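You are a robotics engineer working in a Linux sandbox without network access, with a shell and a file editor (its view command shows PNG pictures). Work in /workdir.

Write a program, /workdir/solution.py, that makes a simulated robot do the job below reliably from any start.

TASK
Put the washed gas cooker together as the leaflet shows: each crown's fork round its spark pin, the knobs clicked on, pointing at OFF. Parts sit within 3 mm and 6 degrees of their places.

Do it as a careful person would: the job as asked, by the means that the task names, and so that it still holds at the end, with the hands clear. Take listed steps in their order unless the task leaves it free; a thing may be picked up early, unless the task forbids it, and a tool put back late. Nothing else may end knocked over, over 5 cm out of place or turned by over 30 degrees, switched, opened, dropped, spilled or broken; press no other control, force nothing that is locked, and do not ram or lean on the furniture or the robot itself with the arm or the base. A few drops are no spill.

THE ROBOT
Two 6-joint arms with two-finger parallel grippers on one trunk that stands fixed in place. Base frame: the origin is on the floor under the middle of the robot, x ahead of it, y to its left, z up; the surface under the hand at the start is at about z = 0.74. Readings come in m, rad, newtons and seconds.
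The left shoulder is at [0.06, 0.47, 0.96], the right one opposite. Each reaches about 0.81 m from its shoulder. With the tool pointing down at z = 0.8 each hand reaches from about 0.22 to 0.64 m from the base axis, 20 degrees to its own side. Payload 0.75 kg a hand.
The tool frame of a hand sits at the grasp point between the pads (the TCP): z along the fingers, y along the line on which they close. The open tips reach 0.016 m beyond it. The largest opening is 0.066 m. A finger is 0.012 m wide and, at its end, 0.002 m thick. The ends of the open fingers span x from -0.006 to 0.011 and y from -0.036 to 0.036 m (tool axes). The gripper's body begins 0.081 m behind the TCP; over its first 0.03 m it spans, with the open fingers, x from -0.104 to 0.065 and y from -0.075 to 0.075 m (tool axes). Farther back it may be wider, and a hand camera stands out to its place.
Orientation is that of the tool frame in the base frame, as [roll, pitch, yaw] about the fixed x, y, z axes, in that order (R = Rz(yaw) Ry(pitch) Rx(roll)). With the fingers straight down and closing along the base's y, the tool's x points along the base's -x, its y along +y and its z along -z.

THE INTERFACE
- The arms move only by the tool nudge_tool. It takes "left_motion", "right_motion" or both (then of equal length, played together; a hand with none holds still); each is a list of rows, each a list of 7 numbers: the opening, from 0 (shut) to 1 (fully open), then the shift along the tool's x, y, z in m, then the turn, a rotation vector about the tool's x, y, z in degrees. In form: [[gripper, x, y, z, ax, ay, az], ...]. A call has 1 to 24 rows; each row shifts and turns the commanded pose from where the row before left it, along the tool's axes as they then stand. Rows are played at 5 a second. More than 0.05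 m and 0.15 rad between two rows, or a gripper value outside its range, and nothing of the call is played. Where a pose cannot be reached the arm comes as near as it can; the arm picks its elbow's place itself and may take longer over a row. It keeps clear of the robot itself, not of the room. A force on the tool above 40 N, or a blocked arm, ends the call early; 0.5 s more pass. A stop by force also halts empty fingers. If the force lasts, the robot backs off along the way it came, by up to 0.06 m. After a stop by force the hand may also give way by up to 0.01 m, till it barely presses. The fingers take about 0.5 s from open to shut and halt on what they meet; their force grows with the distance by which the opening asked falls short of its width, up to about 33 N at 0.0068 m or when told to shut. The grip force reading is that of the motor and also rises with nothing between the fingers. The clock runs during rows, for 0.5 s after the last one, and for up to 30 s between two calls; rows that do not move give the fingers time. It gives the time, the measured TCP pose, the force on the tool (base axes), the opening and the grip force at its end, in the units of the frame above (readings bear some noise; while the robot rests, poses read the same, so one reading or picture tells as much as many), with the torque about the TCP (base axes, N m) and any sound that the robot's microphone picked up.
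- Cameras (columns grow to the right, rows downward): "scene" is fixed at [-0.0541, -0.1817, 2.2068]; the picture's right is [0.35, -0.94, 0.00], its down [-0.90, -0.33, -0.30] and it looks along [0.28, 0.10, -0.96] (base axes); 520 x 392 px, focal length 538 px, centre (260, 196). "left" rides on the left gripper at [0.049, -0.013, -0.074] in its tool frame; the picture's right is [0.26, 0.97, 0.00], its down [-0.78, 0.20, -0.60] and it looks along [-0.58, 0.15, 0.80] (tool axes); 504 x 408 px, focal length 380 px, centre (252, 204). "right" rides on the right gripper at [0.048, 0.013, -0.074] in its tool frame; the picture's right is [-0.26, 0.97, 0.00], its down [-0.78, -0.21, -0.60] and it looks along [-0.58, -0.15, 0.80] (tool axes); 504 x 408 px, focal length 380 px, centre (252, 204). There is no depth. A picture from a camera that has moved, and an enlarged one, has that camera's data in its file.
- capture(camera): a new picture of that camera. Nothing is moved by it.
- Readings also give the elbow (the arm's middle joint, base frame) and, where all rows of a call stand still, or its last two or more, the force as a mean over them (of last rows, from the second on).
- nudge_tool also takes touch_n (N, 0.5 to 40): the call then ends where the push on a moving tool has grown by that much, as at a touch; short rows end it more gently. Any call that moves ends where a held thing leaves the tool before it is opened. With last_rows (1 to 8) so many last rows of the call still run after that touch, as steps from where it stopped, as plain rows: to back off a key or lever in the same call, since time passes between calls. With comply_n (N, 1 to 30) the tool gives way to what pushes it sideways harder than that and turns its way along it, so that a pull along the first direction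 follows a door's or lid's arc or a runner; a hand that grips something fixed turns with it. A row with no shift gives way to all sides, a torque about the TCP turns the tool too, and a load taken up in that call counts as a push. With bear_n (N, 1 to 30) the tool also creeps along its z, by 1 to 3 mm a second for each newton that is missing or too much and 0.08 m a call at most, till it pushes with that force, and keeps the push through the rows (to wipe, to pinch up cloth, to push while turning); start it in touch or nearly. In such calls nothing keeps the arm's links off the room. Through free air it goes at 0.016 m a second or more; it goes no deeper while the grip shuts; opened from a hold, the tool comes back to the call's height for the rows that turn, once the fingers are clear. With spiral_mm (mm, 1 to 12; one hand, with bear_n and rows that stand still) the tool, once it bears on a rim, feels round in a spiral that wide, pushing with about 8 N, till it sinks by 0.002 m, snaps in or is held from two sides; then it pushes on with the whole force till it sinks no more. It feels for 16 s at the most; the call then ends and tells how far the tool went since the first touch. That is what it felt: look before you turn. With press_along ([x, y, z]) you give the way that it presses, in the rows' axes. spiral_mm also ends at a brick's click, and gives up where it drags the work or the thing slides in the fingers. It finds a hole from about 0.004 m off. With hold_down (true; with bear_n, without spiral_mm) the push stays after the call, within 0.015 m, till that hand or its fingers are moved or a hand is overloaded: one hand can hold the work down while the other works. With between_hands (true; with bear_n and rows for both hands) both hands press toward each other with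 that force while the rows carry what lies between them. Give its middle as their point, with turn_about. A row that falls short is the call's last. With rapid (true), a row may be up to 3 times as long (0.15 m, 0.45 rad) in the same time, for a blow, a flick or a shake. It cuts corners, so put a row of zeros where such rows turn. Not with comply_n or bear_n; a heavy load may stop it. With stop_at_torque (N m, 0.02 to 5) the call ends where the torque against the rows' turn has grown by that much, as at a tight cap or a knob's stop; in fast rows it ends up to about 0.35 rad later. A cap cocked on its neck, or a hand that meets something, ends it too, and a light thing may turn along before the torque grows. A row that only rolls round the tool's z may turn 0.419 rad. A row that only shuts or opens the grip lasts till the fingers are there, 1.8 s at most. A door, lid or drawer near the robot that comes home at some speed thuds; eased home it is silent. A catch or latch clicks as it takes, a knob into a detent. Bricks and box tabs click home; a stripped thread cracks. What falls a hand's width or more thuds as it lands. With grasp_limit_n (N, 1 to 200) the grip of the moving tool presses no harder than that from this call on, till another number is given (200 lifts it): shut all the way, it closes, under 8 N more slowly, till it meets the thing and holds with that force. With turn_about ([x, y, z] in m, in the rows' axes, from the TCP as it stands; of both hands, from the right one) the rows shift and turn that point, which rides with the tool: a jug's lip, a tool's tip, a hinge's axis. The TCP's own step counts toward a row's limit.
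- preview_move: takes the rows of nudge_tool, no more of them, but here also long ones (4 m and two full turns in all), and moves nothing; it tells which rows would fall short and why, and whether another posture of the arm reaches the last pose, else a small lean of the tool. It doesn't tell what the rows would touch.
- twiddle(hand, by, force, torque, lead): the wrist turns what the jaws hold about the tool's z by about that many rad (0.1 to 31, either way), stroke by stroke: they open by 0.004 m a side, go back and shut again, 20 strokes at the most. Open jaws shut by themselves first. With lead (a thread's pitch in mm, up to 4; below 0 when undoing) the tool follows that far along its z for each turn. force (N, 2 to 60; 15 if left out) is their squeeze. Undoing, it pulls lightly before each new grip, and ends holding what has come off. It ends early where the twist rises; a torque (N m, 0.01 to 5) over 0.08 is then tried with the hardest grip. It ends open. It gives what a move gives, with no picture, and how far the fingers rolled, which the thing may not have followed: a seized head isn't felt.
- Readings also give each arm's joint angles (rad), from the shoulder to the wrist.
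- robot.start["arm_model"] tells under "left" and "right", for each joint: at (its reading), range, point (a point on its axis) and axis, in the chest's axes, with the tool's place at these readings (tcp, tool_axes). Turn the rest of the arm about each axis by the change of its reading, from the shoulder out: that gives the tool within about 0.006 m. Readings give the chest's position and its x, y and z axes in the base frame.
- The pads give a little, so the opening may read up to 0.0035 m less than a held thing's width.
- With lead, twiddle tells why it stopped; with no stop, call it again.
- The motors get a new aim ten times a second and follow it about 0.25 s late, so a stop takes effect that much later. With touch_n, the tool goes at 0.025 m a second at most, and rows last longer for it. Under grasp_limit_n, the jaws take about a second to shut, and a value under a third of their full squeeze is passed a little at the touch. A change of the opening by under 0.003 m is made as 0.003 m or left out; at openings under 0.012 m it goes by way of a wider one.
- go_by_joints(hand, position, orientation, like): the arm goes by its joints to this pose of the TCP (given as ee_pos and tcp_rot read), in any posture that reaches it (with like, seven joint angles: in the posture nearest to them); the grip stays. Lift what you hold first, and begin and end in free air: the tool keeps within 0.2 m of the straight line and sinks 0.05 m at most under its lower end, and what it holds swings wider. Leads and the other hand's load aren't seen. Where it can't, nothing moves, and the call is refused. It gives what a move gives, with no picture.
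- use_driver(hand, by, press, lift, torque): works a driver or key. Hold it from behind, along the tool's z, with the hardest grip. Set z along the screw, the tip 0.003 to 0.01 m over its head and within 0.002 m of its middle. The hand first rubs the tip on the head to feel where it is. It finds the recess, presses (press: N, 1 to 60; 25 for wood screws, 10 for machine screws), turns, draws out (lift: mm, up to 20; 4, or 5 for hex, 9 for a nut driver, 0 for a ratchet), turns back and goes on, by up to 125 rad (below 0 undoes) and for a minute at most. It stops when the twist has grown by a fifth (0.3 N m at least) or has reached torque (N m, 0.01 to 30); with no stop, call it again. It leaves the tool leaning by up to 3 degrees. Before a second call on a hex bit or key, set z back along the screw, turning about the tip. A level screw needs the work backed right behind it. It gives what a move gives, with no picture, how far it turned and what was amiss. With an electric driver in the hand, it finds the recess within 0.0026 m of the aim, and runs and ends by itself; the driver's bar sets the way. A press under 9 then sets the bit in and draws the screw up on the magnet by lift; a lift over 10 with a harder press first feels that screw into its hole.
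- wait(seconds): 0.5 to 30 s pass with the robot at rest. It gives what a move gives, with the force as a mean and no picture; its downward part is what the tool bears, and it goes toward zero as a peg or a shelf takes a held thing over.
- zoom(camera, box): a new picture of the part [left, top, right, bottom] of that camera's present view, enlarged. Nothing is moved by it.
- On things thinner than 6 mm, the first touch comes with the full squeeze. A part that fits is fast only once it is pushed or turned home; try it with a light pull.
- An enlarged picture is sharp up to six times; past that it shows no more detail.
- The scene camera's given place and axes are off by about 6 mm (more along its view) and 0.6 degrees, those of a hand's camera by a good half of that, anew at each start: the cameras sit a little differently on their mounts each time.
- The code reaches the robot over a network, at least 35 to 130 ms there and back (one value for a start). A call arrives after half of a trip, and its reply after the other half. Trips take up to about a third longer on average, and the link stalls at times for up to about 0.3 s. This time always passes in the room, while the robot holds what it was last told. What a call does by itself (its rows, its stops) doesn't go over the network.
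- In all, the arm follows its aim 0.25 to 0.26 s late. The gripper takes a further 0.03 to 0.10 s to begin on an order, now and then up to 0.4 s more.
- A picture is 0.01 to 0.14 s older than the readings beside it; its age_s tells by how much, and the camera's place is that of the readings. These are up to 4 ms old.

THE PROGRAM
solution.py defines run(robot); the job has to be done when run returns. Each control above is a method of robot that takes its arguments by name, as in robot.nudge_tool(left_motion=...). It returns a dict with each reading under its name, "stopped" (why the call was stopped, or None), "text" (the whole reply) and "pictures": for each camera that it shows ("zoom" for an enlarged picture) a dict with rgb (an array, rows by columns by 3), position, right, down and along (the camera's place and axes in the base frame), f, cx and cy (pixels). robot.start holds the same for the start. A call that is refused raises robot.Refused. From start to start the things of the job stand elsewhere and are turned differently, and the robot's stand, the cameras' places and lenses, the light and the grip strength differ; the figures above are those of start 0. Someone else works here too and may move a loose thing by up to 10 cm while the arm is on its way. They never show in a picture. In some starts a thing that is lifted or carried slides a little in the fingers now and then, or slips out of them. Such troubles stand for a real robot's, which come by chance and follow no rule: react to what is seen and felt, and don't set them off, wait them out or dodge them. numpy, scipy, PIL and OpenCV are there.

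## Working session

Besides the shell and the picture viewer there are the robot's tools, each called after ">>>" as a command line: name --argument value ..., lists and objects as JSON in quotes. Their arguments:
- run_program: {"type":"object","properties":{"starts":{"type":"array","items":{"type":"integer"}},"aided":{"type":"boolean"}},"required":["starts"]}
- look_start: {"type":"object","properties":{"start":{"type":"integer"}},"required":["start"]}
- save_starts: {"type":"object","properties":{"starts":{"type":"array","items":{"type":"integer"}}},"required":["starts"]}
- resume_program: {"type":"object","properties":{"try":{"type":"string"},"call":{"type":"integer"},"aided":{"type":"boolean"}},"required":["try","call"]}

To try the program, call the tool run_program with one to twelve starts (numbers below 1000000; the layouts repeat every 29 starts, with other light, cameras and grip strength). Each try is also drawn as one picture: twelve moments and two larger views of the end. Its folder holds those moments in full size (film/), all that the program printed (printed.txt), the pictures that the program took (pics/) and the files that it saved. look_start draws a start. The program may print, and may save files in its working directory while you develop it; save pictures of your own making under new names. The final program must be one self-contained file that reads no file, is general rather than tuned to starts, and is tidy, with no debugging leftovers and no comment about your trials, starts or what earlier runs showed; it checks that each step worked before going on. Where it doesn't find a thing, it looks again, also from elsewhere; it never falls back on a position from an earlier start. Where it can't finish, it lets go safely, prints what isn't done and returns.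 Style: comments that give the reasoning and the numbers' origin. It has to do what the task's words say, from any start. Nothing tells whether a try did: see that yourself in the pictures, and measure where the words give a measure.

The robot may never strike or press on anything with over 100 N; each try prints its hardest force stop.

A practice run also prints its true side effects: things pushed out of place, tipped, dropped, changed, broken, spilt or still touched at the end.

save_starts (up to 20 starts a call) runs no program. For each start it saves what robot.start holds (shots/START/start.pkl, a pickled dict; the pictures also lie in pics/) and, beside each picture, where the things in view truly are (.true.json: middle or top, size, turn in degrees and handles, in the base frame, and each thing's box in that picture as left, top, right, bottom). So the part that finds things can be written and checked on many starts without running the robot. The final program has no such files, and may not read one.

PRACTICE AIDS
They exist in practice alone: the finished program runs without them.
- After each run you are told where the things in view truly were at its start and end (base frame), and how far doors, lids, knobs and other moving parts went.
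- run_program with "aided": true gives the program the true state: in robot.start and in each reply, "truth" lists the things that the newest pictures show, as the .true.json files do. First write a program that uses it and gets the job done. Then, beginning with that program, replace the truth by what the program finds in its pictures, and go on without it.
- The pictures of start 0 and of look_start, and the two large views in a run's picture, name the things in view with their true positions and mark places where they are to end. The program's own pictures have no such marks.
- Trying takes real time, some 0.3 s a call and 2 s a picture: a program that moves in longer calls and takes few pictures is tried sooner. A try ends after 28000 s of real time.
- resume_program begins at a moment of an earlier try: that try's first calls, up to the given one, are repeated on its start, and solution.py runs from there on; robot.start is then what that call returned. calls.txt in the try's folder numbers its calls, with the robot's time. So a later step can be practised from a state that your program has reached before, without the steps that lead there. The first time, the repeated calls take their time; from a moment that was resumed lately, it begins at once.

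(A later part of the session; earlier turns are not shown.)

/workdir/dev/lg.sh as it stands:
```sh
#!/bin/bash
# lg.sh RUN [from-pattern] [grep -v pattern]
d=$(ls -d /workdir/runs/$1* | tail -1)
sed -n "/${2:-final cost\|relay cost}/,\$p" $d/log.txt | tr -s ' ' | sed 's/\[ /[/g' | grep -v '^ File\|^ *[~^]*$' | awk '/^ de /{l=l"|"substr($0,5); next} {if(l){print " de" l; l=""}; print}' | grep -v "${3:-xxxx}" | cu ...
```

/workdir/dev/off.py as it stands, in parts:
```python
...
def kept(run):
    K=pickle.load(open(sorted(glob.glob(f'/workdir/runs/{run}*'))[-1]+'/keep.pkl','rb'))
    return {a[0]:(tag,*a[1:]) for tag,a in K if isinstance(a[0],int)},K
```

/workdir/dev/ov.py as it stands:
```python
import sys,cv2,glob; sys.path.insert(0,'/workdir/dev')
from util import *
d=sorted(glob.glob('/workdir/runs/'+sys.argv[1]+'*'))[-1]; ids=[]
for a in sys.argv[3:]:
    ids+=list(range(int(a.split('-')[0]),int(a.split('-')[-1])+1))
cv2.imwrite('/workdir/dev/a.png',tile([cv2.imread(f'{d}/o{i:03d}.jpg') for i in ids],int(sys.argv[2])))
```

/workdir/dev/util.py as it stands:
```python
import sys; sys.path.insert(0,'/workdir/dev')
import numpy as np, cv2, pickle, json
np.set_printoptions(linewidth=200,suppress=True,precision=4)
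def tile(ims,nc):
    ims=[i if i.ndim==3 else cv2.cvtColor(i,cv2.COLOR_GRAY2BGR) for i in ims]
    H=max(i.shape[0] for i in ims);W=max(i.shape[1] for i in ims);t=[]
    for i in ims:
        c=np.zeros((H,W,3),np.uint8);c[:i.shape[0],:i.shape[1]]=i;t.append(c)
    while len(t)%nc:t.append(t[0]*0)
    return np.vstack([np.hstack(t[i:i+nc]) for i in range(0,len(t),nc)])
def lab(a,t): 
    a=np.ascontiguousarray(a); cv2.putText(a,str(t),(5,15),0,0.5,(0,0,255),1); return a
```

```bash
cd /workdir; dev/lg.sh 020_start0 "^knob" " cooker " 420 | head -90; tail -5 runs/020_start0/printed.txt; ls runs/020_start0
```

```text
knob right final cost 0.3 lean 0 grip 0 t=798
 [177/c782] find knob share 0.79 hits 129 [-5.9 3.6 4.1 -0.1 -0. -0.4]
knob right final cost 0.3 lean 0 grip 0 t=1002
 [178/c784] find knob share 0.87 hits 141 [-0.4 0.1 2.1 -0.9 0.2 -0.2]
 de|[1.4 -0.4 20. ] f5 e|[2.7 0.2 13.2] f3 e|[3.6 1.3 9. ] f4 w|[3.2 -0.6 6.8] f4 |[2.2 -0.4 3.8] f3 |[0.3 0.1 -0.3] f3 
 at grasp [0.3 -0.7 0.2 -1.5 -1. 0.1] tip [0.3 0.1 -0.3]
 width 10.9 11.4
 [179/c794] held knob share 0.88 hits 78 [2.6 -0.5 -1.2 0.1 1.9 -0.5]
 [180/c796] held knob share 0.88 hits 81 [-1. 0.6 -1.9 1.3 2.7 -0.4]
 de|[-0.5 -0. 13.9] f5 e|[-0.8 -0.7 7. ] f2 e|[0.4 1.3 5.6] f2 
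 [182/c801] held knob share 0.94 hits 86 [-0. -0. 0. -0. -0.1 -0.2]
 hover [0.4 1.2 17.6 -1.1 0.2 -0.1]
 de|[0.4 1.2 5.6] f2 e|[0.8 2.2 4.7] f2 |[0.8 2. 3.2] f5 e|[0.9 2. 3.2] f5 e|[0.9 2. 3.2] f8 e|[0.7 1.4 2.7] f8 |[-0.1 0.5 -1.7] f4 |[-0.5 -0.4 -4. ] f4 
 mouth -4.04 [-0.5 -0.4 8. -2. 0.7 -0. ]
 press ['stopped', 'text', 'time', 'chest position', 'chest axes', 'heard', 'truth', 'pictures'] time: 1034.4
left_ee_pos: [0.0875, 0.2526, 1.0828]
left_tcp_rot: [3.128, 0.039, 1.691]
left_contact_force: [0.1, -3.4, 0.3]
left_mean force: [0.56, -3.1, 0.75]
left_moment: [-0.04, -0.01, 0.02]
left_w [-8.5 -10.2 35.5] [0.8 0.4 2.5 -1.4 0.2 -0.2]
 STOP 810 stopped in row 1 (right hand): the force on the tool passed its limit at 68 N (the readings are from after the stop); the commanded pose is now the measured one 1035.3
 [184/c813] check knob share 0.85 hits 137 [-0.5 0.6 -0. 1.2 -0.1 -0.3]
 OFF SEAT [0.3 1. 2.5 -0.2 0.1] -0.53
knob right final cost 0.1 lean 0 grip 0 t=1039
 [186/c815] find knob share 0.89 hits 145 [0.6 -0.4 -0.3 0. -0.1 -0.1]
 de|[2.8 3.2 21.7] f4 e|[2.1 2. 16.2] f3 e|[2.2 2.6 12.9] f3 |[2. 2. 7.6] f2 |[1.5 1.3 4.7] f3 |[0.9 0.5 2.2] f3 |[0.6 -0.4 0. ] f4 
 at grasp [-1. 0.2 0.1 2. 1.5 0.3] tip [0.6 -0.4 0. ]
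 width 11.3 11.4
 [187/c826] held knob share 0.84 hits 89 [-0. 0.4 0.2 0.1 0.1 1.4]
 [188/c828] held knob share 0.87 hits 92 [0.1 -0. -0.3 0. 0.1 0.1]
 de|[2.2 2.2 16.6] f5 e|[1. 0.8 10.3] f3 e|[1.2 1.1 9. ] f2 
 [190/c833] held knob share 0.86 hits 87 [-0.2 0. 0.9 -0.5 -0.3 -0.6]
 hover [1. 1.1 21.9 -1. -0.2 -0.1]
 de|[1. 1.1 9.9] f2 e|[1.4 1. 5. ] f2 |[1. 0.6 2.6] f2 |[0.2 -0.2 -2.3] f1 |[0.3 -0.1 -2.4] f2 |[-0.2 -0.3 -4.4] f1 
 mouth -4.36 [-0.2 -0.3 7.6 -2.7 0.9 -0.2]
 press ['stopped', 'text', 'time', 'chest position', 'chest axes', 'heard', 'stops so far', 'truth', 'pictures'] time: 1067.5
left_ee_pos: [0.0876, 0.2524, 1.083]
left_tcp_rot: [3.126, 0.04, 1.691]
left_contact_force: [0.2, 1.1, -1.5]
left_mean force: [-0.05, 0.99, -0.52]
left_moment: [-0.06, 0.05, 0.01]
left_wi [-6.1 -6.1 31.9] [0.9 0.2 2.5 -2.1 0.5 -0.2]
 STOP 840 stopped in row 1 (right hand): the force on the tool passed its limit at 65 N (the readings are from after the stop); the commanded pose is now the measured one 1068.4
 [192/c843] check knob share 0.88 hits 143 [-0.1 0.3 -1. 3.6 -0.6 1.5]
 OFF SEAT [0.4 -0. 1.5 1.4 0.3] 1.41
knob right final cost 0.3 lean 5 grip 0 t=1072
 [194/c845] find knob share 0.87 hits 141 [-5.1 -2.9 5.8 -0.3 0.4 2.1]
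knob right final cost 0.4 lean 0 grip 0 t=1077
 [195/c847] find knob share 0.88 hits 142 [-0.2 -0.7 0.4 -0.5 0.5 -0.2]
 de|[2.4 0.3 24.2] f4 e|[2.7 0.4 16.4] f3 e|[4.1 0.9 12.5] f3 |[5.9 1.1 10.8] f3 e|[2.4 0.9 3.9] f2 |[2.1 1.1 3.3] f4 |[-0. 0.9 -2.9] f4 
 at grasp [-1. -0.3 2.9 -1.2 0.3 -0. ] tip [-0. 0.9 -2.9]
 width 10.9 11.4
 [196/c858] held knob share 0.87 hits 80 [2.2 -0.6 -3.4 -0.6 1.2 -0.8]
 [197/c860] held knob share 0.93 hits 85 [-0.2 0.1 0.5 0.2 -0. -0.1]
 de|[-1.2 0.2 14.6] f4 e|[-1.6 -1. 6.1] f3 e|[-0.3 1.9 4.1] f1 
 [199/c865] held knob share 0.81 hits 75 [-0.1 0.1 0.5 0.1 -0.2 -0.2]
 hover [-0.4 2. 16.6 -0.1 -0.1 0.1]
 de|[-0.4 1.9 4.6] f1 w|[-0. 3.5 4.2] f1 we|[-0. 3.2 3.8] f3 we|[0.6 2.6 3. ] f9 e|[0.6 2.5 3.1] f11 e
 mouth 3.09 [0.7 2.5 15.1 -0.1 0.1 -0.2]
 STOP 870 stopped in row 24 (right hand): it sank and bears again, or is held from two sides; the commanded pose is now the measured one 1111.4
 spiral [-1.4 0.1 3.3] [0.3 -1.1 4.2 0.5 0.5 -0. ]
 press ['stopped', 'text', 'time', 'chest position', 'chest axes', 'heard', 'stops so far', 'truth', 'pictures'] time: 1116.8
left_ee_pos: [0.0877, 0.2522, 1.0828]
left_tcp_rot: [3.126, 0.039, 1.691]
left_contact_force: [-0.1, 0.7, 0.4]
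left_mean force: [0.05, 0.16, 0.03]
left_moment: [-0.01, 0.03, 0.0]
left_wid [-7. -11.1 31.7] [0.5 -0.1 3.2 1.5 -0. 0. ]
 [201/c875] check knob share 0.86 hits 133 [-0.6 -0.9 -1.7 -1.7 0.3 -0.4]
 OFF SEAT [-0.1 -1. 1.4 -0.2 0.3] -0.4
knob right relay cost 2.6 lean 5 grip 0 t=1122
 [203/c877] find knob share 0.79 hits 123 [-3. 1.3 4.6 -0.3 0.2 1. ]
 de|[-1.6 -1.6 19.7] f4 e|[4.5 0.6 16.3] f3 |[5.1 0.2 13.2] f3 |[4. -0.4 8.8] f4 w|[2.8 -0.1 5.1] f2 |[1.7 -0.9 1.6] f3 |[1.2 -0.8 0.3] f4 
 at grasp [-1.6 0.5 -0.1 1.2 0.5 -0.2] tip [1.2 -0.8 0.3]
 width 10.9 11.4
 [204/c888] held knob share 0.82 hits 80 [-0.6 -0.1 0.3 0.2 -1.1 -1.1]
 [205/c891] held knob share 0.88 hits 84 [0.1 0.2 0.6 0.9 0.7 0.4]
 de|[-0.9 -2.5 6.8] f-1 e|[-0.6 -1.5 6.5] f1 |[-0.3 -0.4 2.3] f-0 |[-0.1 -0.3 2. ] f4 |[-0.1 -0.3 2. ] f7 |[-0.1 -0.4 2. ] f7 |[0. -0.3 2.1] f10 
 [206/c902] find knob share 0.89 hits 145 [-0.5 7.8 -0.6 0.6 0.2 0.9]
knob left final cost 0.1 lean 0 grip 0 t=997
 [207/c905] find knob share 0.76 hits 121 [-4. 2.1 -0.1 0.3 0.1 1.2]
 de|[2.6 -5. 24.3] f5 |[1.8 -4.3 18.8] f3 |[1.1 -2.7 12.8] f1 |[0.3 -1.3 8.1] f1 |[-0.4 -0.2 4.1] f2 |[-0.3 -0.1 0.9] f2 |[-0.2 -0.3 0.7] f3 
 at grasp [-0.8 0. -0.6 0.9 1.6 0.1] tip [-0.2 -0.3 0.7]
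 width 10.9 11.4
 [208/c916] held knob share 0.73 hits 67 [-1.5 0.3 1.2 -0.2 1.4 1.1]
 [209/c918] held knob share 0.86 hits 79 [0.1 -0.1 -0.2 -0.3 -0.1 -0. ]
 de|[-0.9 1.6 13.5] f4 e|[-0.3 2.6 7.5] f2 e|[3.9 -2.8 6.5] f1 
 [211/c923] held knob share 0.84 hits 77 [-0.1 -0.1 0.6 0.1 -0.3 -0. ]
 hover [3.8 -2.9 19.1 0.6 0.1 0.1]
calls.txt
film
film.png
keep.pkl
log.txt
o001.jpg
o002.jpg
o003.jpg
o004.jpg
o005.jpg
o006.jpg
o007.jpg
o008.jpg
o009.jpg
o010.jpg
o011.jpg
o012.jpg
o013.jpg
o014.jpg
o015.jpg
o016.jpg
o017.jpg
o018.jpg
o019.jpg
o020.jpg
o021.jpg
o022.jpg
o023.jpg
o024.jpg
o025.jpg
o026.jpg
o027.jpg
o028.jpg
o029.jpg
o030.jpg
o031.jpg
o032.jpg
o033.jpg
o034.jpg
o035.jpg
o036.jpg
o037.jpg
o038.jpg
o039.jpg
o040.jpg
o041.jpg
o042.jpg
o043.jpg
o044.jpg
o045.jpg
o046.jpg
o047.jpg
o048.jpg
o049.jpg
o050.jpg
o051.jpg
o052.jpg
o053.jpg
o054.jpg
o055.jpg
o056.jpg
o057.jpg
o058.jpg
o059.jpg
o060.jpg
o061.jpg
o062.jpg
o063.jpg
o064.jpg
o065.jpg
o066.jpg
o067.jpg
o068.jpg
o069.jpg
o070.jpg
o071.jpg
o072.jpg
o073.jpg
o074.jpg
o075.jpg
o076.jpg
o077.jpg
o078.jpg
o079.jpg
o080.jpg
o081.jpg
o082.jpg
o083.jpg
o084.jpg
o085.jpg
o086.jpg
o087.jpg
o088.jpg
o089.jpg
o090.jpg
o091.jpg
o092.jpg
o093.jpg
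o094.jpg
o095.jpg
o096.jpg
o097.jpg
o098.jpg
o099.jpg
o100.jpg
o101.jpg
o102.jpg
o103.jpg
o104.jpg
o105.jpg
o106.jpg
o107.jpg
o108.jpg
o109.jpg
o110.jpg
o111.jpg
o112.jpg
o113.jpg
o114.jpg
o115.jpg
o116.jpg
o117.jpg
o118.jpg
o119.jpg
o120.jpg
o121.jpg
o122.jpg
o123.jpg
o124.jpg
o125.jpg
o126.jpg
o127.jpg
o128.jpg
o129.jpg
o130.jpg
o131.jpg
o132.jpg
o133.jpg
o134.jpg
o135.jpg
o136.jpg
o137.jpg
o138.jpg
o139.jpg
o140.jpg
o141.jpg
o142.jpg
o143.jpg
o144.jpg
o145.jpg
o146.jpg
o147.jpg
o148.jpg
o149.jpg
o150.jpg
o151.jpg
o152.jpg
o153.jpg
o154.jpg
o155.jpg
o156.jpg
o157.jpg
o158.jpg
o159.jpg
o160.jpg
o161.jpg
o162.jpg
o163.jpg
o164.jpg
o165.jpg
o166.jpg
o167.jpg
o168.jpg
o169.jpg
o170.jpg
o171.jpg
o172.jpg
o173.jpg
o174.jpg
o175.jpg
o176.jpg
o177.jpg
o178.jpg
o179.jpg
o180.jpg
o181.jpg
o182.jpg
o183.jpg
o184.jpg
o185.jpg
o186.jpg
o187.jpg
o188.jpg
o189.jpg
o190.jpg
o191.jpg
o192.jpg
o193.jpg
o194.jpg
o195.jpg
o196.jpg
o197.jpg
o198.jpg
o199.jpg
o200.jpg
o201.jpg
o202.jpg
o203.jpg
o204.jpg
o205.jpg
o206.jpg
o207.jpg
o208.jpg
o209.jpg
o210.jpg
o211.jpg
o212.jpg
o213.jpg
o214.jpg
o215.jpg
o216.jpg
o217.jpg
o218.jpg
o219.jpg
o220.jpg
o221.jpg
o222.jpg
pics
printed.txt
solution.py
```

View /workdir/start0/pics/000_scene.png

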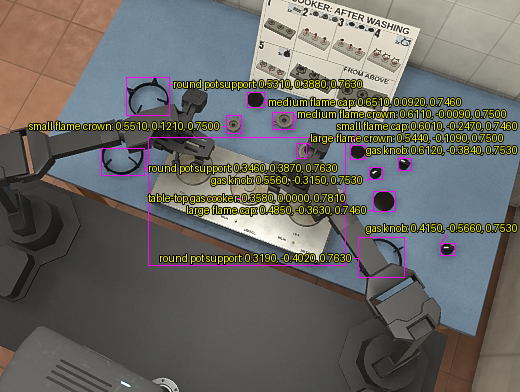

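```bash
cd /workdir; sed -n 805,812p runs/020_start0/calls.txt | cut -c1-400; dev/lg.sh 020_start0 "^knob left" " cooker " 300 | head -60; cat runs/020_start0/printed.txt | head -30; dev/lg.sh 020_start0 "^pot support" " cooker \|^ de" 200 | sed '/^knob/,$d' | head -120
```

```text
805 1026.6 s nudge_tool
806 1027.4 s nudge_tool
807 1028.2 s nudge_tool
808 1029.0 s nudge_tool
809 1034.4 s nudge_tool
810 1035.3 s nudge_tool
811 1036.7 s nudge_tool
812 1038.7 s nudge_tool
knob left final cost 0.1 lean 0 grip 0 t=997
 [207/c905] find knob share 0.76 hits 121 [-4. 2.1 -0.1 0.3 0.1 1.2]
 de|[2.6 -5. 24.3] f5 |[1.8 -4.3 18.8] f3 |[1.1 -2.7 12.8] f1 |[0.3 -1.3 8.1] f1 |[-0.4 -0.2 4.1] f2 |[-0.3 -0.1 0.9] f2 |[-0.2 -0.3 0.7] f3 
 at grasp [-0.8 0. -0.6 0.9 1.6 0.1] tip [-0.2 -0.3 0.7]
 width 10.9 11.4
 [208/c916] held knob share 0.73 hits 67 [-1.5 0.3 1.2 -0.2 1.4 1.1]
 [209/c918] held knob share 0.86 hits 79 [0.1 -0.1 -0.2 -0.3 -0.1 -0. ]
 de|[-0.9 1.6 13.5] f4 e|[-0.3 2.6 7.5] f2 e|[3.9 -2.8 6.5] f1 
 [211/c923] held knob share 0.84 hits 77 [-0.1 -0.1 0.6 0.1 -0.3 -0. ]
 hover [3.8 -2.9 19.1 0.6 0.1 0.1]
 de|[3.8 -2.9 7.1] f1 we|[4.7 -3.8 7.2] f3 we|[2.7 -3.5 6.1] f4 e|[0.6 -0.7 4.1] f4 e|[0.4 -0.5 3.8] f4 e|[0.2 -0.4 3.7] f3 e|[0.2 -0.1 3.2] f3 e|[-0.1 -0.2 2.7] f2 e|[0.7 -0.8 3. ] f2 |[0.2 -0.1 -0.2] f2 |[-0.5 0.3 -4.1] f1 
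 mouth -4.13 [-0.5 0.3 7.9 1.9 1.1 -0.1]
 STOP 934 stopped in row 5 (left hand): the force on the tool passed its limit at 50 N (the readings are from after the stop); the commanded pose is now the measured one 1193.1
 press ['stopped', 'text', 'time', 'chest position', 'chest axes', 'heard', 'stops so far', 'truth', 'pictures'] time: 1193.1
left_ee_pos: [0.2726, 0.1685, 0.8293]
left_tcp_rot: [3.101, -0.063, -3.127]
left_contact_force: [-2.0, 2.3, 1.4]
left_mean force: [-5.18, 7.98, 14.74]
left_moment: [-0.48, -0.26, -0.01]
l [-2. 2.3 1.4] [0. 0. 3.8 1.9 1.1 -0.2]
 [213/c938] check knob share 0.79 hits 129 [0.4 -0. -0.9 -2.9 -0.5 -3.2]
 OFF SEAT [0.4 0. 2.9 -1.1 0.7] -3.36
knob left final cost 0.1 lean 0 grip 0 t=1198
 [215/c940] find knob share 0.80 hits 130 [0.1 -0.2 -0.5 0.1 0. 0.7]
 de|[2.6 -1.4 21.8] f3 e|[3.8 -1.7 16.7] f2 we|[4. -3.3 12.6] f1 |[3.1 -2.6 9.4] f0 |[2.2 -1.1 4.9] f2 |[1.9 -1.2 3. ] f4 |[1.6 -0.7 0.9] f6 |[1.6 -0.8 0.9] f8 |[1.6 -0.9 0.9] f10 |[1.6 -0.9 0.8] f12 
 at grasp [-2. -1.5 -0.7 -2.2 1.2 -0. ] tip [1.6 -0.9 0.8]
 width 10.9 11.4
 [216/c954] held knob share 0.75 hits 77 [-0.3 -0.6 1.2 0.2 -0.1 -0.4]
 [217/c956] held knob share 0.77 hits 79 [0.1 0.1 -0.5 0. -0.1 -0.1]
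 de|[1. -3.3 16. ] f4 e|[0.6 -2.6 10.5] f2 |[0.8 -2.4 8.9] f1 
 [219/c961] held knob share 0.78 hits 80 [-0.2 -0. 0.7 0.4 0.1 -0. ]
 hover [0.6 -2.5 21.6 0.5 0.4 0.3]
 de|[0.6 -2.5 9.6] f1 we|[-0.5 -1.1 4.8] f1 we|[1.2 -2. 4.7] f2 |[1.3 -1.9 3.8] f6 e|[1.3 -1.8 3.8] f8 |[1.4 -2. 3.7] f15 e
 mouth 3.74 [1.4 -2. 15.7 1.4 1.2 0.5]
 STOP 967 stopped in row 24 (left hand): it sank and bears again, or is held from two sides; the commanded pose is now the measured one 1230.7
 spiral [-0.2 0.7 4.6] [-0.3 0.2 5. 1.1 0.7 0.6]
 STOP 968 stopped in row 6 (left hand): the force on the tool passed its limit at 45 N (the readings are from after the stop); the commanded pose is now the measured one 1232.5
 press ['stopped', 'text', 'time', 'chest position', 'chest axes', 'heard', 'stops so far', 'truth', 'pictures'] time: 1232.5
left_ee_pos: [0.273, 0.1686, 0.8293]
left_tcp_rot: [3.084, -0.057, -3.082]
left_contact_force: [-2.1, 2.7, 3.0]
left_mean force: [-2.0, 4.31, 21.96]
left_moment: [-0.46, -0.21, 0.09]
left [-2.1 2.7 3. ] [0.2 -0.3 3.5 0.7 0.3 0.6]
 [221/c972] check knob share 0.82 hits 132 [0.3 0.6 -1.2 -1.7 0. -1.4]
 OFF SEAT [0.8 -0. 2.1 -1.1 0.1] -0.25
calls 973 real 1158
pot support right final cost 0.2 lean 0 grip 0 t=514
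 [87/c418] find pot support share 0.61 hits 115 [-0.6 -1.3 2.5 -0.6 -0.1 -0.5]
 at grasp [-0.7 -0. -0.2 -2.4 3.1 0. ] tip [-0.6 0.2 0.4]
 width 4.3 4.5
 [88/c431] held pot support share 0.63 hits 53 [0.5 -1.2 13.1 4.6 -5.2 -0.5]
 [89/c433] held pot support share 0.61 hits 51 [-0.3 -0.1 -1.8 -2. 2.8 0.1]
 [91/c438] held pot support share 0.64 hits 51 [1.2 0.4 2.5 1.9 -3.1 -0. ]
 hover [1. -0.7 15.2 2.5 -3.2 -0.2]
 mouth 7.87 [0.6 -1.4 13.6 2.6 -3. -0.3]
 [93/c445] check pot support share 0.61 hits 102 [0.6 -0.5 -3.8 1.9 -2.8 1.1]
 OFF SEAT [1.4 1.2 10.7 7.8 -1. ] 1.1
pot support right final cost 0.2 lean 0 grip 0 t=630
 [95/c447] find pot support share 0.39 hits 75 [0. 0.5 -0.7 -0. -0.4 -0.1]
TROUBLE pot support it is not where it was
 blob [382. -160.] [('port', 0.67, 213, 33)]
 [96/c451] scene pot support share 0.67 hits 213 [-0.2 -0.9 0.2 0. 0.1 2. ]
pot support right final cost 0.3 lean 0 grip 0 t=641
 [97/c453] find pot support share 0.61 hits 113 [-1. -0.8 1.4 -0.1 -0.3 -0.3]
 at grasp [0.7 -1.4 -0.6 -2. -0.3 0.1] tip [1. 0.1 0.6]
 width 4.7 4.5
 [98/c464] held pot support share 0.62 hits 52 [0.6 0.8 8.8 3.5 3.2 -0.4]
 [99/c466] held pot support share 0.61 hits 51 [-0. 0. 0. 0. 0.2 -0.1]
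 [101/c470] held pot support share 0.61 hits 53 [-1. 0.8 -0.1 -0.2 0.8 0.1]
 hover [0.5 0.8 12.4 -0.5 1.2 0.4]
 mouth 0.68 [0.1 -0.9 6.4 -1.1 1.6 0.7]
 [103/c482] check pot support share 0.34 hits 57 [2.7 -3.6 -2.2 2. 0.1 2.9]
TROUBLE pot support it is not seen on its seat
 blob [378. -160.] [('port', 0.68, 213, 33)]
 [104/c486] scene pot support share 0.68 hits 213 [3.4 -0.5 0.2 0. 0.1 2.5]
pot support right final cost 0.3 lean 0 grip 0 t=679
 [105/c488] find pot support share 0.73 hits 131 [-0.3 -1.4 2.6 -0.6 -1.2 -0.4]
 at grasp [1.3 -1.9 0.6 -1.7 -0.4 0.7] tip [1.8 0.2 -0.6]
 width 4.7 4.5
 [106/c499] held pot support share 0.61 hits 52 [-0.1 1. 0.4 -2.8 -1.5 -0.8]
 [107/c501] held pot support share 0.62 hits 52 [0.1 -0. -0.1 -0.2 -0. -0.1]
 [109/c505] held pot support share 0.60 hits 49 [-0.6 1.3 6.2 4.8 4.5 -0.6]
 hover [2.1 -1.4 19.2 4.5 5.2 -0.3]
 mouth 8.58 [2.5 1.2 14.3 3.9 5.5 0.3]
 [111/c513] check pot support share 0.40 hits 74 [-1. -3.5 -1.3 -1.6 -5.5 6.2]
TROUBLE pot support it is not seen on its seat
 blob [378. -160.] [('port', 0.68, 215, 32)]
 [112/c517] scene pot support share 0.68 hits 215 [3.5 -0.8 0.2 0. 0.1 2.4]
pot support right final cost 0.3 lean 0 grip 0 t=714
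 [113/c519] find pot support share 0.68 hits 123 [-0.6 -1.7 2.2 -0.6 -1. -0.5]
 at grasp [-1. -1. 0.2 -1.5 0. 0.1] tip [-0.3 1.1 -0.2]
 width 4.3 4.5
 [114/c531] held pot support share 0.60 hits 53 [-0. 1.4 6.5 2.5 2.1 -0.3]
 [115/c533] held pot support share 0.64 hits 59 [2.4 -3.3 -6.7 -6.5 -4.9 0. ]
 [117/c538] held pot support share 0.59 hits 54 [-0.2 0.6 -0.8 0.2 0.3 -0.2]
 hover [1.4 -0.9 12.8 -0. 0.7 0.4]
 mouth 1.94 [1.9 -0.8 7.7 -0.3 0.9 0.6]
 [119/c554] check pot support share 0.34 hits 65 [4.1 -3. -1. -2. 1.3 -0.2]
TROUBLE pot support it is not seen on its seat
 blob [378. -160.] [('port', 0.69, 218, 33)]
 [120/c558] scene pot support share 0.69 hits 218 [2.9 -0.4 0.3 0. 0.1 1.5]
pot support right final cost 0.3 lean 0 grip 0 t=757
 [121/c560] find pot support share 0.47 hits 86 [4.2 -1.6 -0.4 0.1 0.1 2.1]
 at grasp [0.4 1.8 -0.4 1.6 0.2 -0.1] tip [0.5 1.3 0.4]
 width 4.7 4.5
 [122/c571] held pot support share 0.54 hits 52 [-2. 3.6 2.9 1.8 -0.3 -0.2]
 [123/c574] held pot support share 0.58 hits 55 [-0.2 0.2 1.1 0.7 1.3 -0.2]
 [125/c579] held pot support share 0.51 hits 48 [0.5 -0.2 -0.3 -0.2 -0.5 0.3]
 hover [-1.2 -1. 10.3 -0.1 -1. 0.4]
 mouth -0.59 [0.2 -0.1 5.2 0.5 -1.6 0.1]
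 [127/c587] check pot support share 0.43 hits 78 [-3.8 2.8 -5.6 -2.6 5.9 87. ]
 OFF SEAT [2.6 -2.9 -0.4 4.9 2.7] -2.72
pot support left final cost 0.0 lean 0 grip 0 t=599
 [129/c590] find pot support share 0.65 hits 111 [0. -1.8 1.8 0.6 0.7 -0.3]
 at grasp [-1.6 0.8 0.5 -0. 3.6 0.3] tip [0.7 0.6 -0.3]
 width 4.3 4.5
 [130/c600] held pot support share 0.69 hits 56 [-0.2 0.5 3.5 0.7 -0.9 -0.4]
 [131/c602] held pot support share 0.61 hits 50 [0.5 -0.3 3.3 -2.8 -2. 0.7]
 [133/c606] held pot support share 0.59 hits 49 [-0.7 0.6 -3.7 3.3 2.3 -0.7]
 hover [1. -1.2 12. 3.4 2.5 -0.5]
 mouth -0.48 [-0.4 0. 5.3 4.2 2.8 -0.9]
 [135/c618] check pot support share 0.66 hits 106 [0.6 0.6 -3.4 -4.1 -2.8 0.1]
 OFF SEAT [0.3 -0.6 2.4 -0. 0.1] -0.52
pot support left final cost 0.0 lean 0 grip 0 t=830
 [137/c620] find pot support share 0.61 hits 103 [-0. 0.9 -1.6 0.1 0.5 -0.3]
 at grasp [-1.2 1.6 0.6 -0.3 1.8 -0.1] tip [1.7 0.7 -0.5]
 width 4.3 4.5
 [138/c630] held pot support share 0.57 hits 47 [-1.1 0.6 0.9 1.7 3.1 0.3]
 [139/c632] held pot support share 0.62 hits 52 [0.8 -0.5 4.4 -2.8 -4.8 0.1]
 [141/c637] held pot support share 0.62 hits 51 [0.1 0.1 0.8 0.3 -0.4 0. ]
 hover [1.3 -0.8 15.5 0.1 -0. 0.1]
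 mouth 2.89 [1.4 -0.9 8.6 0.8 0.4 0.2]
 [143/c647] check pot support share 0.50 hits 72 [-0.4 1.3 -1.4 -3.4 -4.3 87. ]
 OFF SEAT [1.1 -0.2 7.6 -2.3 -4.4] -2.66
pot support left final cost 0.0 lean 0 grip 0 t=860
 [145/c649] find pot support share 0.43 hits 74 [-1.3 -0.5 -0.1 0.4 0.6 -0.5]
 at grasp [-1.1 1. -0.4 -0.1 1.9 -0. ] tip [1.1 0.3 0.5]
 width 4.3 4.5
 [146/c660] held pot support share 0.56 hits 49 [2.5 2.4 -4.9 1.5 -2.4 -0. ]
 [147/c662] held pot support share 0.62 hits 56 [-0.5 -0.2 3.6 -2.5 2.7 -0. ]
 [149/c670] held pot support share 0.57 hits 51 [-0.1 0.1 0.2 0. 0. -0.1]
 hover [-1.3 -3.3 11.3 0.2 -0.4 -0. ]
 mouth -2.12 [0.7 0.7 3.6 1. -1.5 -0.4]
 [151/c683] check pot support share 0.70 hits 117 [-0.2 -1.3 -1.2 -0.5 1.3 -0.1]
 OFF SEAT [0.5 -0.2 2.7 0.7 0.3] -0.4
pot support left final cost 0.0 lean 0 grip 0 t=895
 [153/c685] find pot support share 0.56 hits 94 [0.6 0.2 -0.5 0.2 -0.2 -0.2]
 at grasp [-1.8 -0. -0.4 -0.4 1.2 0.1] tip [1.1 -1. 0.4]
 width 4.3 4.5
 [154/c695] held pot support share 0.61 hits 51 [-0.4 -0.3 3.9 -1.8 1.2 0.3]
 [155/c697] held pot support share 0.59 hits 50 [0.1 0. 0.7 -0.2 0. 0.1]
 [157/c702] held pot support share 0.56 hits 48 [0.8 0.8 -4. 2.6 -2.6 -0.2]
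 hover [1.4 0.5 5.6 3.1 -3. -0.1]
 mouth -2.5 [0. 0.1 3.3 3.4 -3.2 -0.2]
 [159/c712] check pot support share 0.60 hits 104 [0.2 -0.9 -4. -0.7 1.6 0. ]
 OFF SEAT [0.4 -0.2 -0. 3.4 0.8] -0.02
pot support left final cost 0.6 lean 15 grip 0 t=925
 [161/c714] find pot support share 0.68 hits 127 [-2.2 -4.3 1.4 0.8 0.6 -0.3]
 at grasp [-1.2 -0.7 0.6 -0.6 1.7 0.9] tip [0.8 -0.5 -0.3]
 width 4.3 4.5
 [162/c726] held pot support share 0.56 hits 49 [-0.9 0.4 0. 1.6 3.3 -0.1]
 [163/c728] held pot support share 0.62 hits 53 [0.1 -0.2 0.5 -0.1 -0.5 -0.2]
 [165/c734] held pot support share 0.51 hits 45 [0. -0. 0. -0.1 -0.2 -0.1]
 hover [2.2 -1.7 12.7 0.5 0.2 -0.5]
 mouth -3.54 [-2.6 2.2 2.2 1.5 1.3 -0.5]
 sink [-2.5 2.2 2.2 1.5 1.3 -0.5] [-5.5 5.5 12.9]
```

```bash
cd /workdir; python dev/ov.py 020_start0 3 87 88 91 93 103 135
```

```text
(no output)
```

View /workdir/dev/a.png

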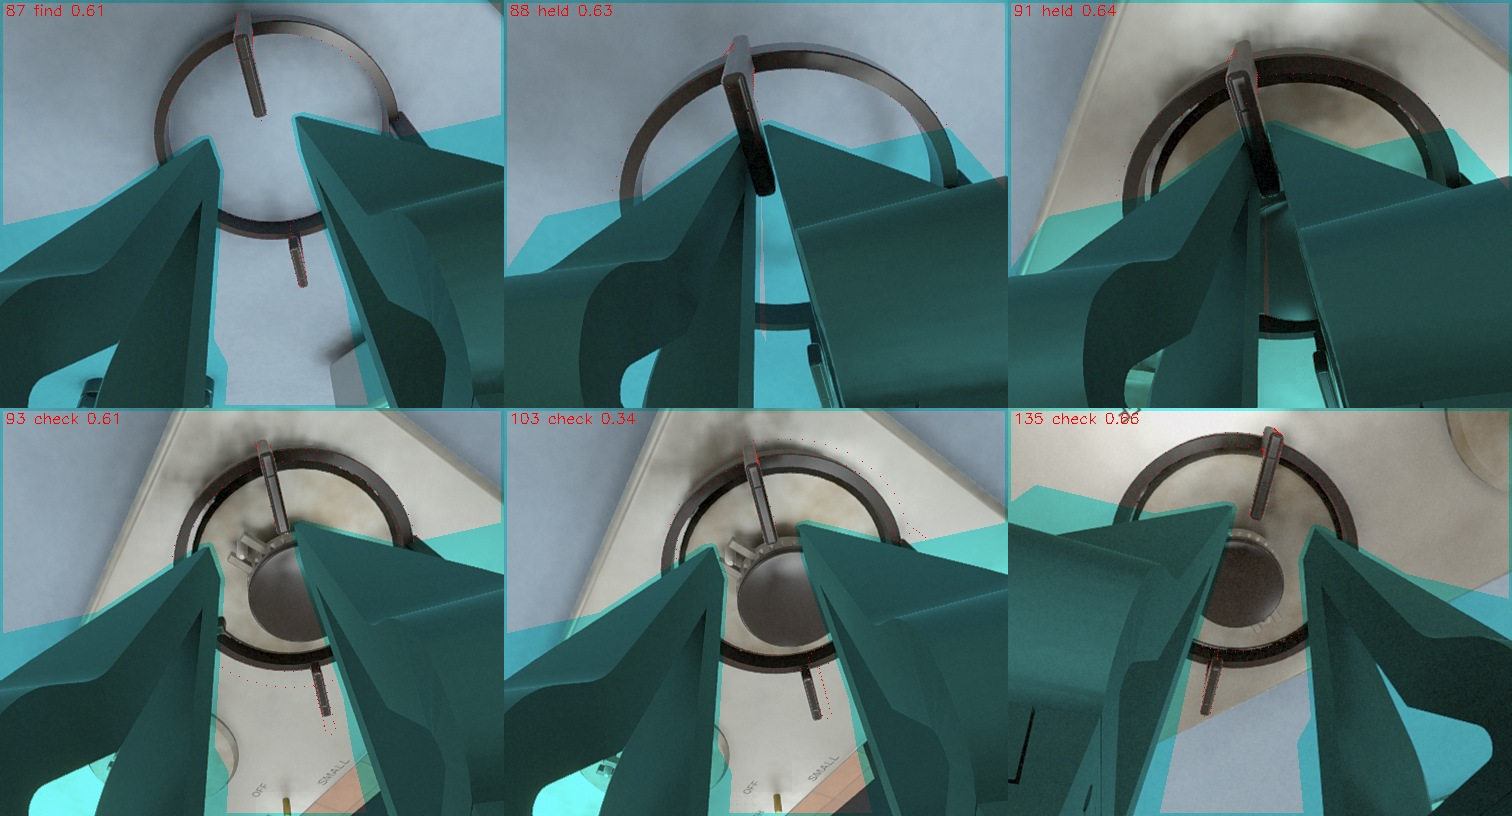

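```bash
cd /workdir; dev/lg.sh 020_start0 "^pot support left final cost 0.6" " cooker " 300 | sed '/^knob/,$d' | head -40; python dev/ov.py 020_start0 3 165 167 175 182 211 221
```

```text
pot support left final cost 0.6 lean 15 grip 0 t=925
 [161/c714] find pot support share 0.68 hits 127 [-2.2 -4.3 1.4 0.8 0.6 -0.3]
 de|[0.8 0.7 21.1] f3 e|[5. -0.1 16.5] f2 e|[4.7 -0.1 11.8] f4 |[5. 0.5 8. ] f3 we|[4.8 1.2 6. ] f4 we|[3.5 0.1 5.8] f3 |[2.1 -0.9 3. ] f4 |[0.8 -0.5 -0.3] f5 
 at grasp [-1.2 -0.7 0.6 -0.6 1.7 0.9] tip [0.8 -0.5 -0.3]
 width 4.3 4.5
 [162/c726] held pot support share 0.56 hits 49 [-0.9 0.4 0. 1.6 3.3 -0.1]
 [163/c728] held pot support share 0.62 hits 53 [0.1 -0.2 0.5 -0.1 -0.5 -0.2]
 de|[0.5 -0.1 14.9] f4 e|[0. -0. 9.3] f2 e|[0.2 0.1 7. ] f-0 e|[2.4 -1.7 7.7] f-1 
 [165/c734] held pot support share 0.51 hits 45 [0. -0. 0. -0.1 -0.2 -0.1]
 hover [2.2 -1.7 12.7 0.5 0.2 -0.5]
 de|[2.2 -1.5 7. ] f-1 |[2.6 -2.3 4. ] f2 e|[3.1 -2.1 4.1] f4 e|[3.2 -2.1 4. ] f6 we|[4. -2.2 4. ] f8 we|[-1.7 1.4 -0.8] f0 e|[-2.1 1.6 -1.5] f4 e|[-2.6 2.1 -3.5] f8 e
 mouth -3.54 [-2.6 2.2 2.2 1.5 1.3 -0.5]
 sink [-2.5 2.2 2.2 1.5 1.3 -0.5] [-5.5 5.5 12.9]
 [167/c746] check pot support share 0.56 hits 100 [0.3 -0.4 0.1 -0.4 -0.6 -0.2]
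 OFF SEAT [-1.8 1.4 2.9 0.7 0.5] -0.17
pot support left final cost 0.6 lean 15 grip 0 t=960
 [169/c748] find pot support share 0.59 hits 110 [-0.5 -0.5 0.1 -0.4 -0.6 -0.2]
 de|[3.7 -3.1 24.2] f4 e|[3.4 -2.8 19.6] f3 |[2.4 -1.9 14.9] f4 |[1.6 -1.1 11.3] f4 e|[1. -0.4 6.3] f4 |[-0.3 0.4 1.9] f4 |[0.4 0. 0. ] f3 
 at grasp [-0.9 0.3 0.2 -0. 2.2 -0.5] tip [0.4 0. 0. ]
 width 4.3 4.5
 [170/c759] held pot support share 0.60 hits 52 [-0.3 -0.3 -1. 2. 3.9 0.4]
 [171/c761] held pot support share 0.66 hits 55 [0.2 -0. 1.2 -1. -0.8 0.2]
 de|[1.8 1.7 13.2] f1 we|[2.5 -0. 9. ] f1 
 [173/c765] held pot support share 0.49 hits 42 [-0.2 0.1 -2.1 1.2 1.3 -0.2]
 hover [2.3 -0.1 11.8 2. 2. -0.8]
 de|[2.3 0. 6.1] f1 w|[2.1 -2.3 6.3] f0 e|[2.4 -2.6 6.2] f2 e|[2.7 -3.2 6.2] f2 e|[2.6 -3. 6. ] f2 e|[1. -2.7 5.3] f2 w|[0.3 -2. 4.2] f3 w|[1.3 -0.5 3.9] f3 |[0.2 0.6 1.2] f1 e|[-0.8 1.9 -3.7] f2 we
 mouth -3.66 [-0.8 1.9 2.1 2.8 2.7 -0.8]
 sink [-0.7 2.2 0.9 2.8 2.8 -0.7] [-0.5 -0.3 4.7]
 [175/c779] check pot support share 0.58 hits 106 [0.1 0. 0.6 -1. -0.4 0.1]
 OFF SEAT [-0.3 1.8 1.6 1.5 2.2] -0.16
```

View /workdir/dev/a.png

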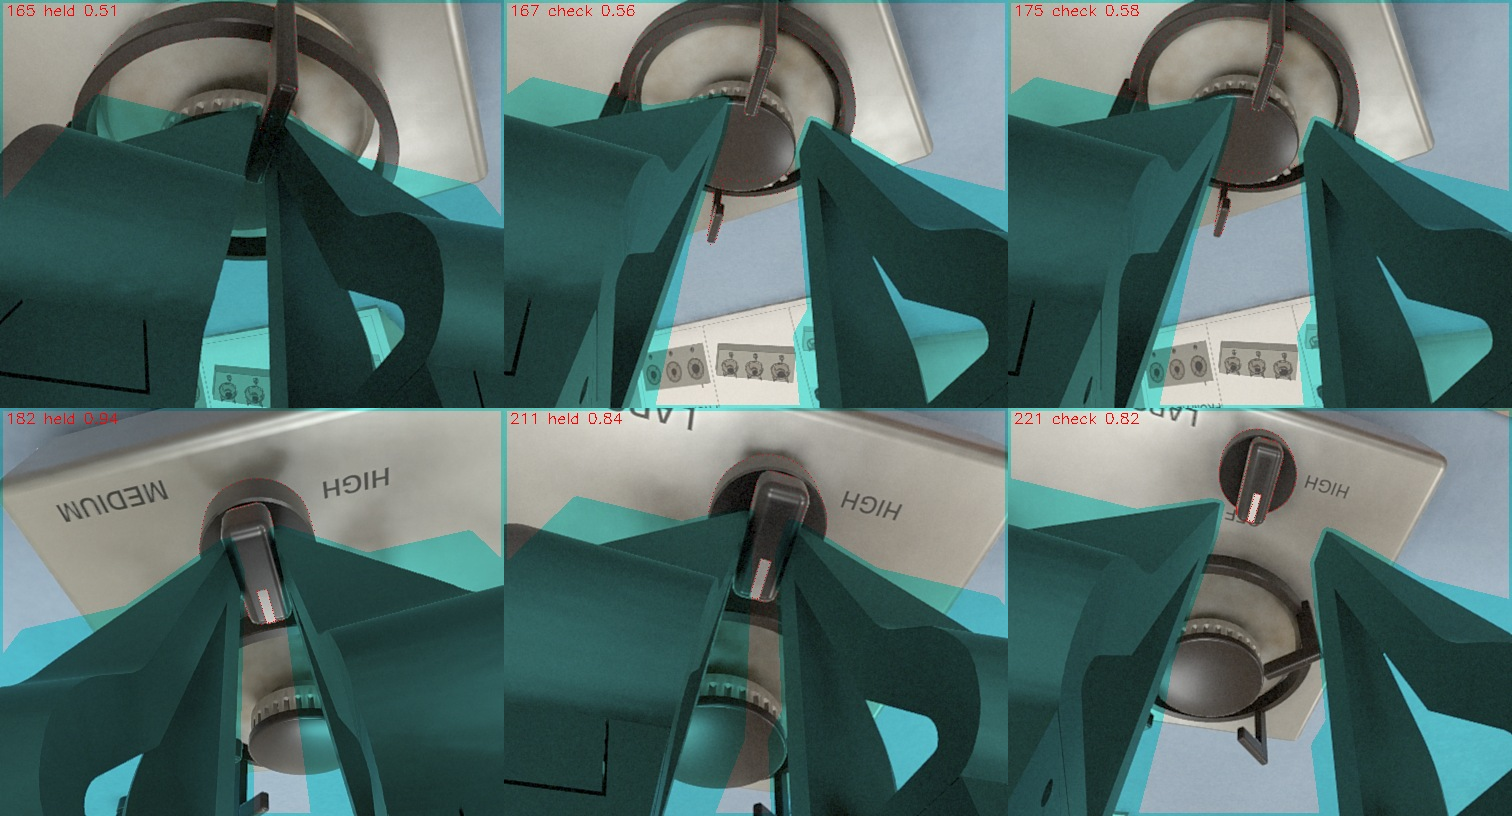

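```bash
cd /workdir/dev; cat > t24.py <<'E'
from off import *
N,K=kept('020_start0')
t=N[159][-1]; print(t[0])
for n in sorted(N):
    if n<87: continue
    t=N[n][-1]
    print(n,N[n][0],N[n][1],[(np.round(np.array(x.get('middle',x.get('top')))*1e3).astype(int).tolist(),x.get('turn',x.get('turn_deg'))) for x in t if 'support' in x['name'] or 'cooker' in x['name']]) if N[n][0] in('check','find') else 0
E
python t24.py | cut -c1-260
```

```text
{'name': 'table-top gas cooker', 'centre': [0.358, 0.0, 0.781], 'size': [0.5, 0.236, 0.083], 'yaw': -90.0, 'tilt': 0, 'foot_top_z': [0.74, 0.823]}Traceback (most recent call last):
  File "/workdir/dev/t24.py", line 7, in <module>
    print(n,N[n][0],N[n][1],[(np.round(np.array(x.get('middle',x.get('top')))*1e3).astype(int).tolist(),x.get('turn',x.get('turn_deg'))) for x in t if 'support' in x['name'] or 'cooker' in x['name']]) if N[n][0] in('check','find') else 0
                                       ~~~~~~~~~~~~~~~~~~~~~~~~~~~~~~~~~~~~~~^~~~
TypeError: unsupported operand type(s) for *: 'NoneType' and 'float'
```

```bash
cd /workdir/dev; cat > t24.py <<'E'
from off import *
N,K=kept('020_start0')
for n in sorted(N):
    if n<87: continue
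    t=N[n][-1]
    if N[n][0] in('check',): print(n,N[n][0],N[n][1],[(np.round(np.array(x['centre'])*1e3).astype(int).tolist(),x['yaw'],x['tilt']) for x in t if 'support' in x['name'] or 'cooker' in x['name']])
E
python t24.py | cut -c1-260
```

```text
93 check pot support [([358, 0, 781], -90.0, 0), ([346, 387, 763], 28.0, 0), ([531, 388, 763], -135.0, 0), ([372, -164, 821], 91.0, 0)]
103 check pot support [([358, 0, 781], -90.0, 0), ([346, 387, 763], 28.0, 0), ([531, 388, 763], -135.0, 0), ([372, -164, 821], 92.0, 0)]
111 check pot support [([358, 0, 781], -90.0, 0), ([346, 387, 763], 28.0, 0), ([531, 388, 763], -135.0, 0), ([372, -164, 821], 92.0, 0)]
119 check pot support [([358, 0, 781], -90.0, 0), ([346, 387, 763], 28.0, 0), ([531, 388, 763], -135.0, 0), ([371, -164, 821], 91.0, 0)]
127 check pot support [([358, 0, 781], -90.0, 0), ([346, 387, 763], 28.0, 0), ([531, 388, 763], -135.0, 0), ([372, -165, 821], -89.0, 0)]
135 check pot support [([358, 0, 781], -90.0, 0), ([371, -1, 821], 0.0, 0), ([531, 388, 763], -135.0, 0), ([372, -165, 821], -89.0, 0)]
143 check pot support [([358, 0, 781], -90.0, 0), ([371, -1, 821], 0.0, 0), ([531, 388, 763], -135.0, 0), ([372, -165, 821], -89.0, 0)]
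151 check pot support [([358, 0, 781], -90.0, 0), ([371, 0, 821], 0.0, 0), ([531, 388, 763], -135.0, 0), ([372, -165, 821], -89.0, 0)]
159 check pot support [([358, 0, 781], -90.0, 0), ([371, 0, 821], 0.0, 0), ([531, 388, 763], -135.0, 0), ([372, -165, 821], -89.0, 0)]
167 check pot support [([358, 0, 781], -90.0, 0), ([371, 0, 821], 0.0, 0), ([368, 166, 821], 180.0, 0), ([372, -165, 821], -89.0, 0)]
175 check pot support [([358, 0, 781], -90.0, 0), ([371, 0, 821], 0.0, 0), ([370, 166, 821], 180.0, 0), ([372, -165, 821], -89.0, 0)]
184 check knob [([358, 0, 781], -90.0, 0), ([371, 0, 821], 0.0, 0), ([370, 166, 821], 180.0, 0), ([372, -165, 821], -89.0, 0)]
192 check knob [([358, 0, 781], -90.0, 0), ([371, 0, 821], 0.0, 0), ([370, 166, 821], 180.0, 0), ([372, -165, 821], -89.0, 0)]
201 check knob [([358, 0, 781], -90.0, 0), ([371, 0, 821], 0.0, 0), ([370, 166, 821], 180.0, 0), ([373, -165, 821], -89.0, 0)]
213 check knob [([358, 0, 781], -90.0, 0), ([360, 13, 825], 7.0, 4), ([370, 166, 821], 180.0, 0), ([373, -165, 821], -89.0, 0)]
221 check knob [([358, 0, 781], -90.0, 0), ([360, 14, 825], 7.0, 4), ([370, 166, 821], 180.0, 0), ([372, -165, 821], -89.0, 0)]
```

```bash
cd /workdir/dev; cat > t24.py <<'E'
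from off import *
N,K=kept('020_start0')
for n in range(201,214):
    if n not in N: continue
    t=N[n][-1]
    print(n,N[n][0],N[n][1],[(np.round(np.array(x['centre'])*1e3).astype(int).tolist(),x['yaw'],x['tilt']) for x in t if 'support' in x['name'] or 'knob' in x['name']][1:])
E
python t24.py | cut -c1-260; cd ..;  python dev/ov.py 020_start0 3 204-209
```

```text
201 check knob [([370, 166, 821], 180.0, 0), ([373, -165, 821], -89.0, 0), ([266, 0, 813], -89.0, 0), ([267, -165, 813], -91.0, 0), ([556, -315, 753], 49.0, 0)]
202 cooker None [([370, 166, 821], 180.0, 0), ([373, -165, 821], -89.0, 0), ([266, 0, 813], -89.0, 0), ([267, -165, 813], -91.0, 0), ([556, -315, 753], 49.0, 0)]
203 find knob [([370, 166, 821], 180.0, 0), ([373, -165, 821], -89.0, 0), ([266, 0, 813], -89.0, 0), ([267, -165, 813], -91.0, 0), ([556, -315, 753], 49.0, 0)]
204 held knob [([370, 166, 821], 180.0, 0), ([373, -165, 821], -89.0, 0), ([266, 0, 813], -89.0, 0), ([267, -165, 813], -91.0, 0), ([557, -313, 757], 51.0, 1)]
205 held knob [([370, 166, 821], 180.0, 0), ([373, -165, 821], -89.0, 0), ([266, 0, 813], -89.0, 0), ([267, -165, 813], -91.0, 0), ([272, 50, 825], -180.0, 2)]
206 find knob [([370, 166, 821], 180.0, 0), ([373, -165, 821], -89.0, 0), ([266, 0, 813], -89.0, 0), ([267, -165, 813], -91.0, 0), ([276, 51, 811], -179.0, 0)]
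207 find knob [([370, 166, 821], 180.0, 0), ([373, -165, 821], -89.0, 0), ([266, 0, 813], -89.0, 0), ([267, -165, 813], -91.0, 0), ([276, 51, 811], -179.0, 0)]
208 held knob [([370, 166, 821], 180.0, 0), ([373, -165, 821], -89.0, 0), ([266, 0, 813], -89.0, 0), ([267, -165, 813], -91.0, 0), ([280, 51, 843], -178.0, 1)]
209 held knob [([370, 166, 821], 180.0, 0), ([373, -165, 821], -89.0, 0), ([266, 0, 813], -89.0, 0), ([267, -165, 813], -91.0, 0), ([269, 160, 861], -91.0, 2)]
210 cooker None [([370, 166, 821], 180.0, 0), ([373, -165, 821], -89.0, 0), ([266, 0, 813], -89.0, 0), ([267, -165, 813], -91.0, 0), ([269, 160, 861], -91.0, 2)]
211 held knob [([370, 166, 821], 180.0, 0), ([373, -165, 821], -89.0, 0), ([266, 0, 813], -89.0, 0), ([267, -165, 813], -91.0, 0), ([269, 161, 828], -91.0, 0)]
212 cooker None [([370, 166, 821], 180.0, 0), ([373, -165, 821], -89.0, 0), ([266, 0, 813], -89.0, 0), ([267, -165, 813], -91.0, 0), ([269, 161, 828], -91.0, 0)]
213 check knob [([370, 166, 821], 180.0, 0), ([373, -165, 821], -89.0, 0), ([266, 0, 813], -89.0, 0), ([267, -165, 813], -91.0, 0), ([265, 165, 813], -91.0, 0)]
```

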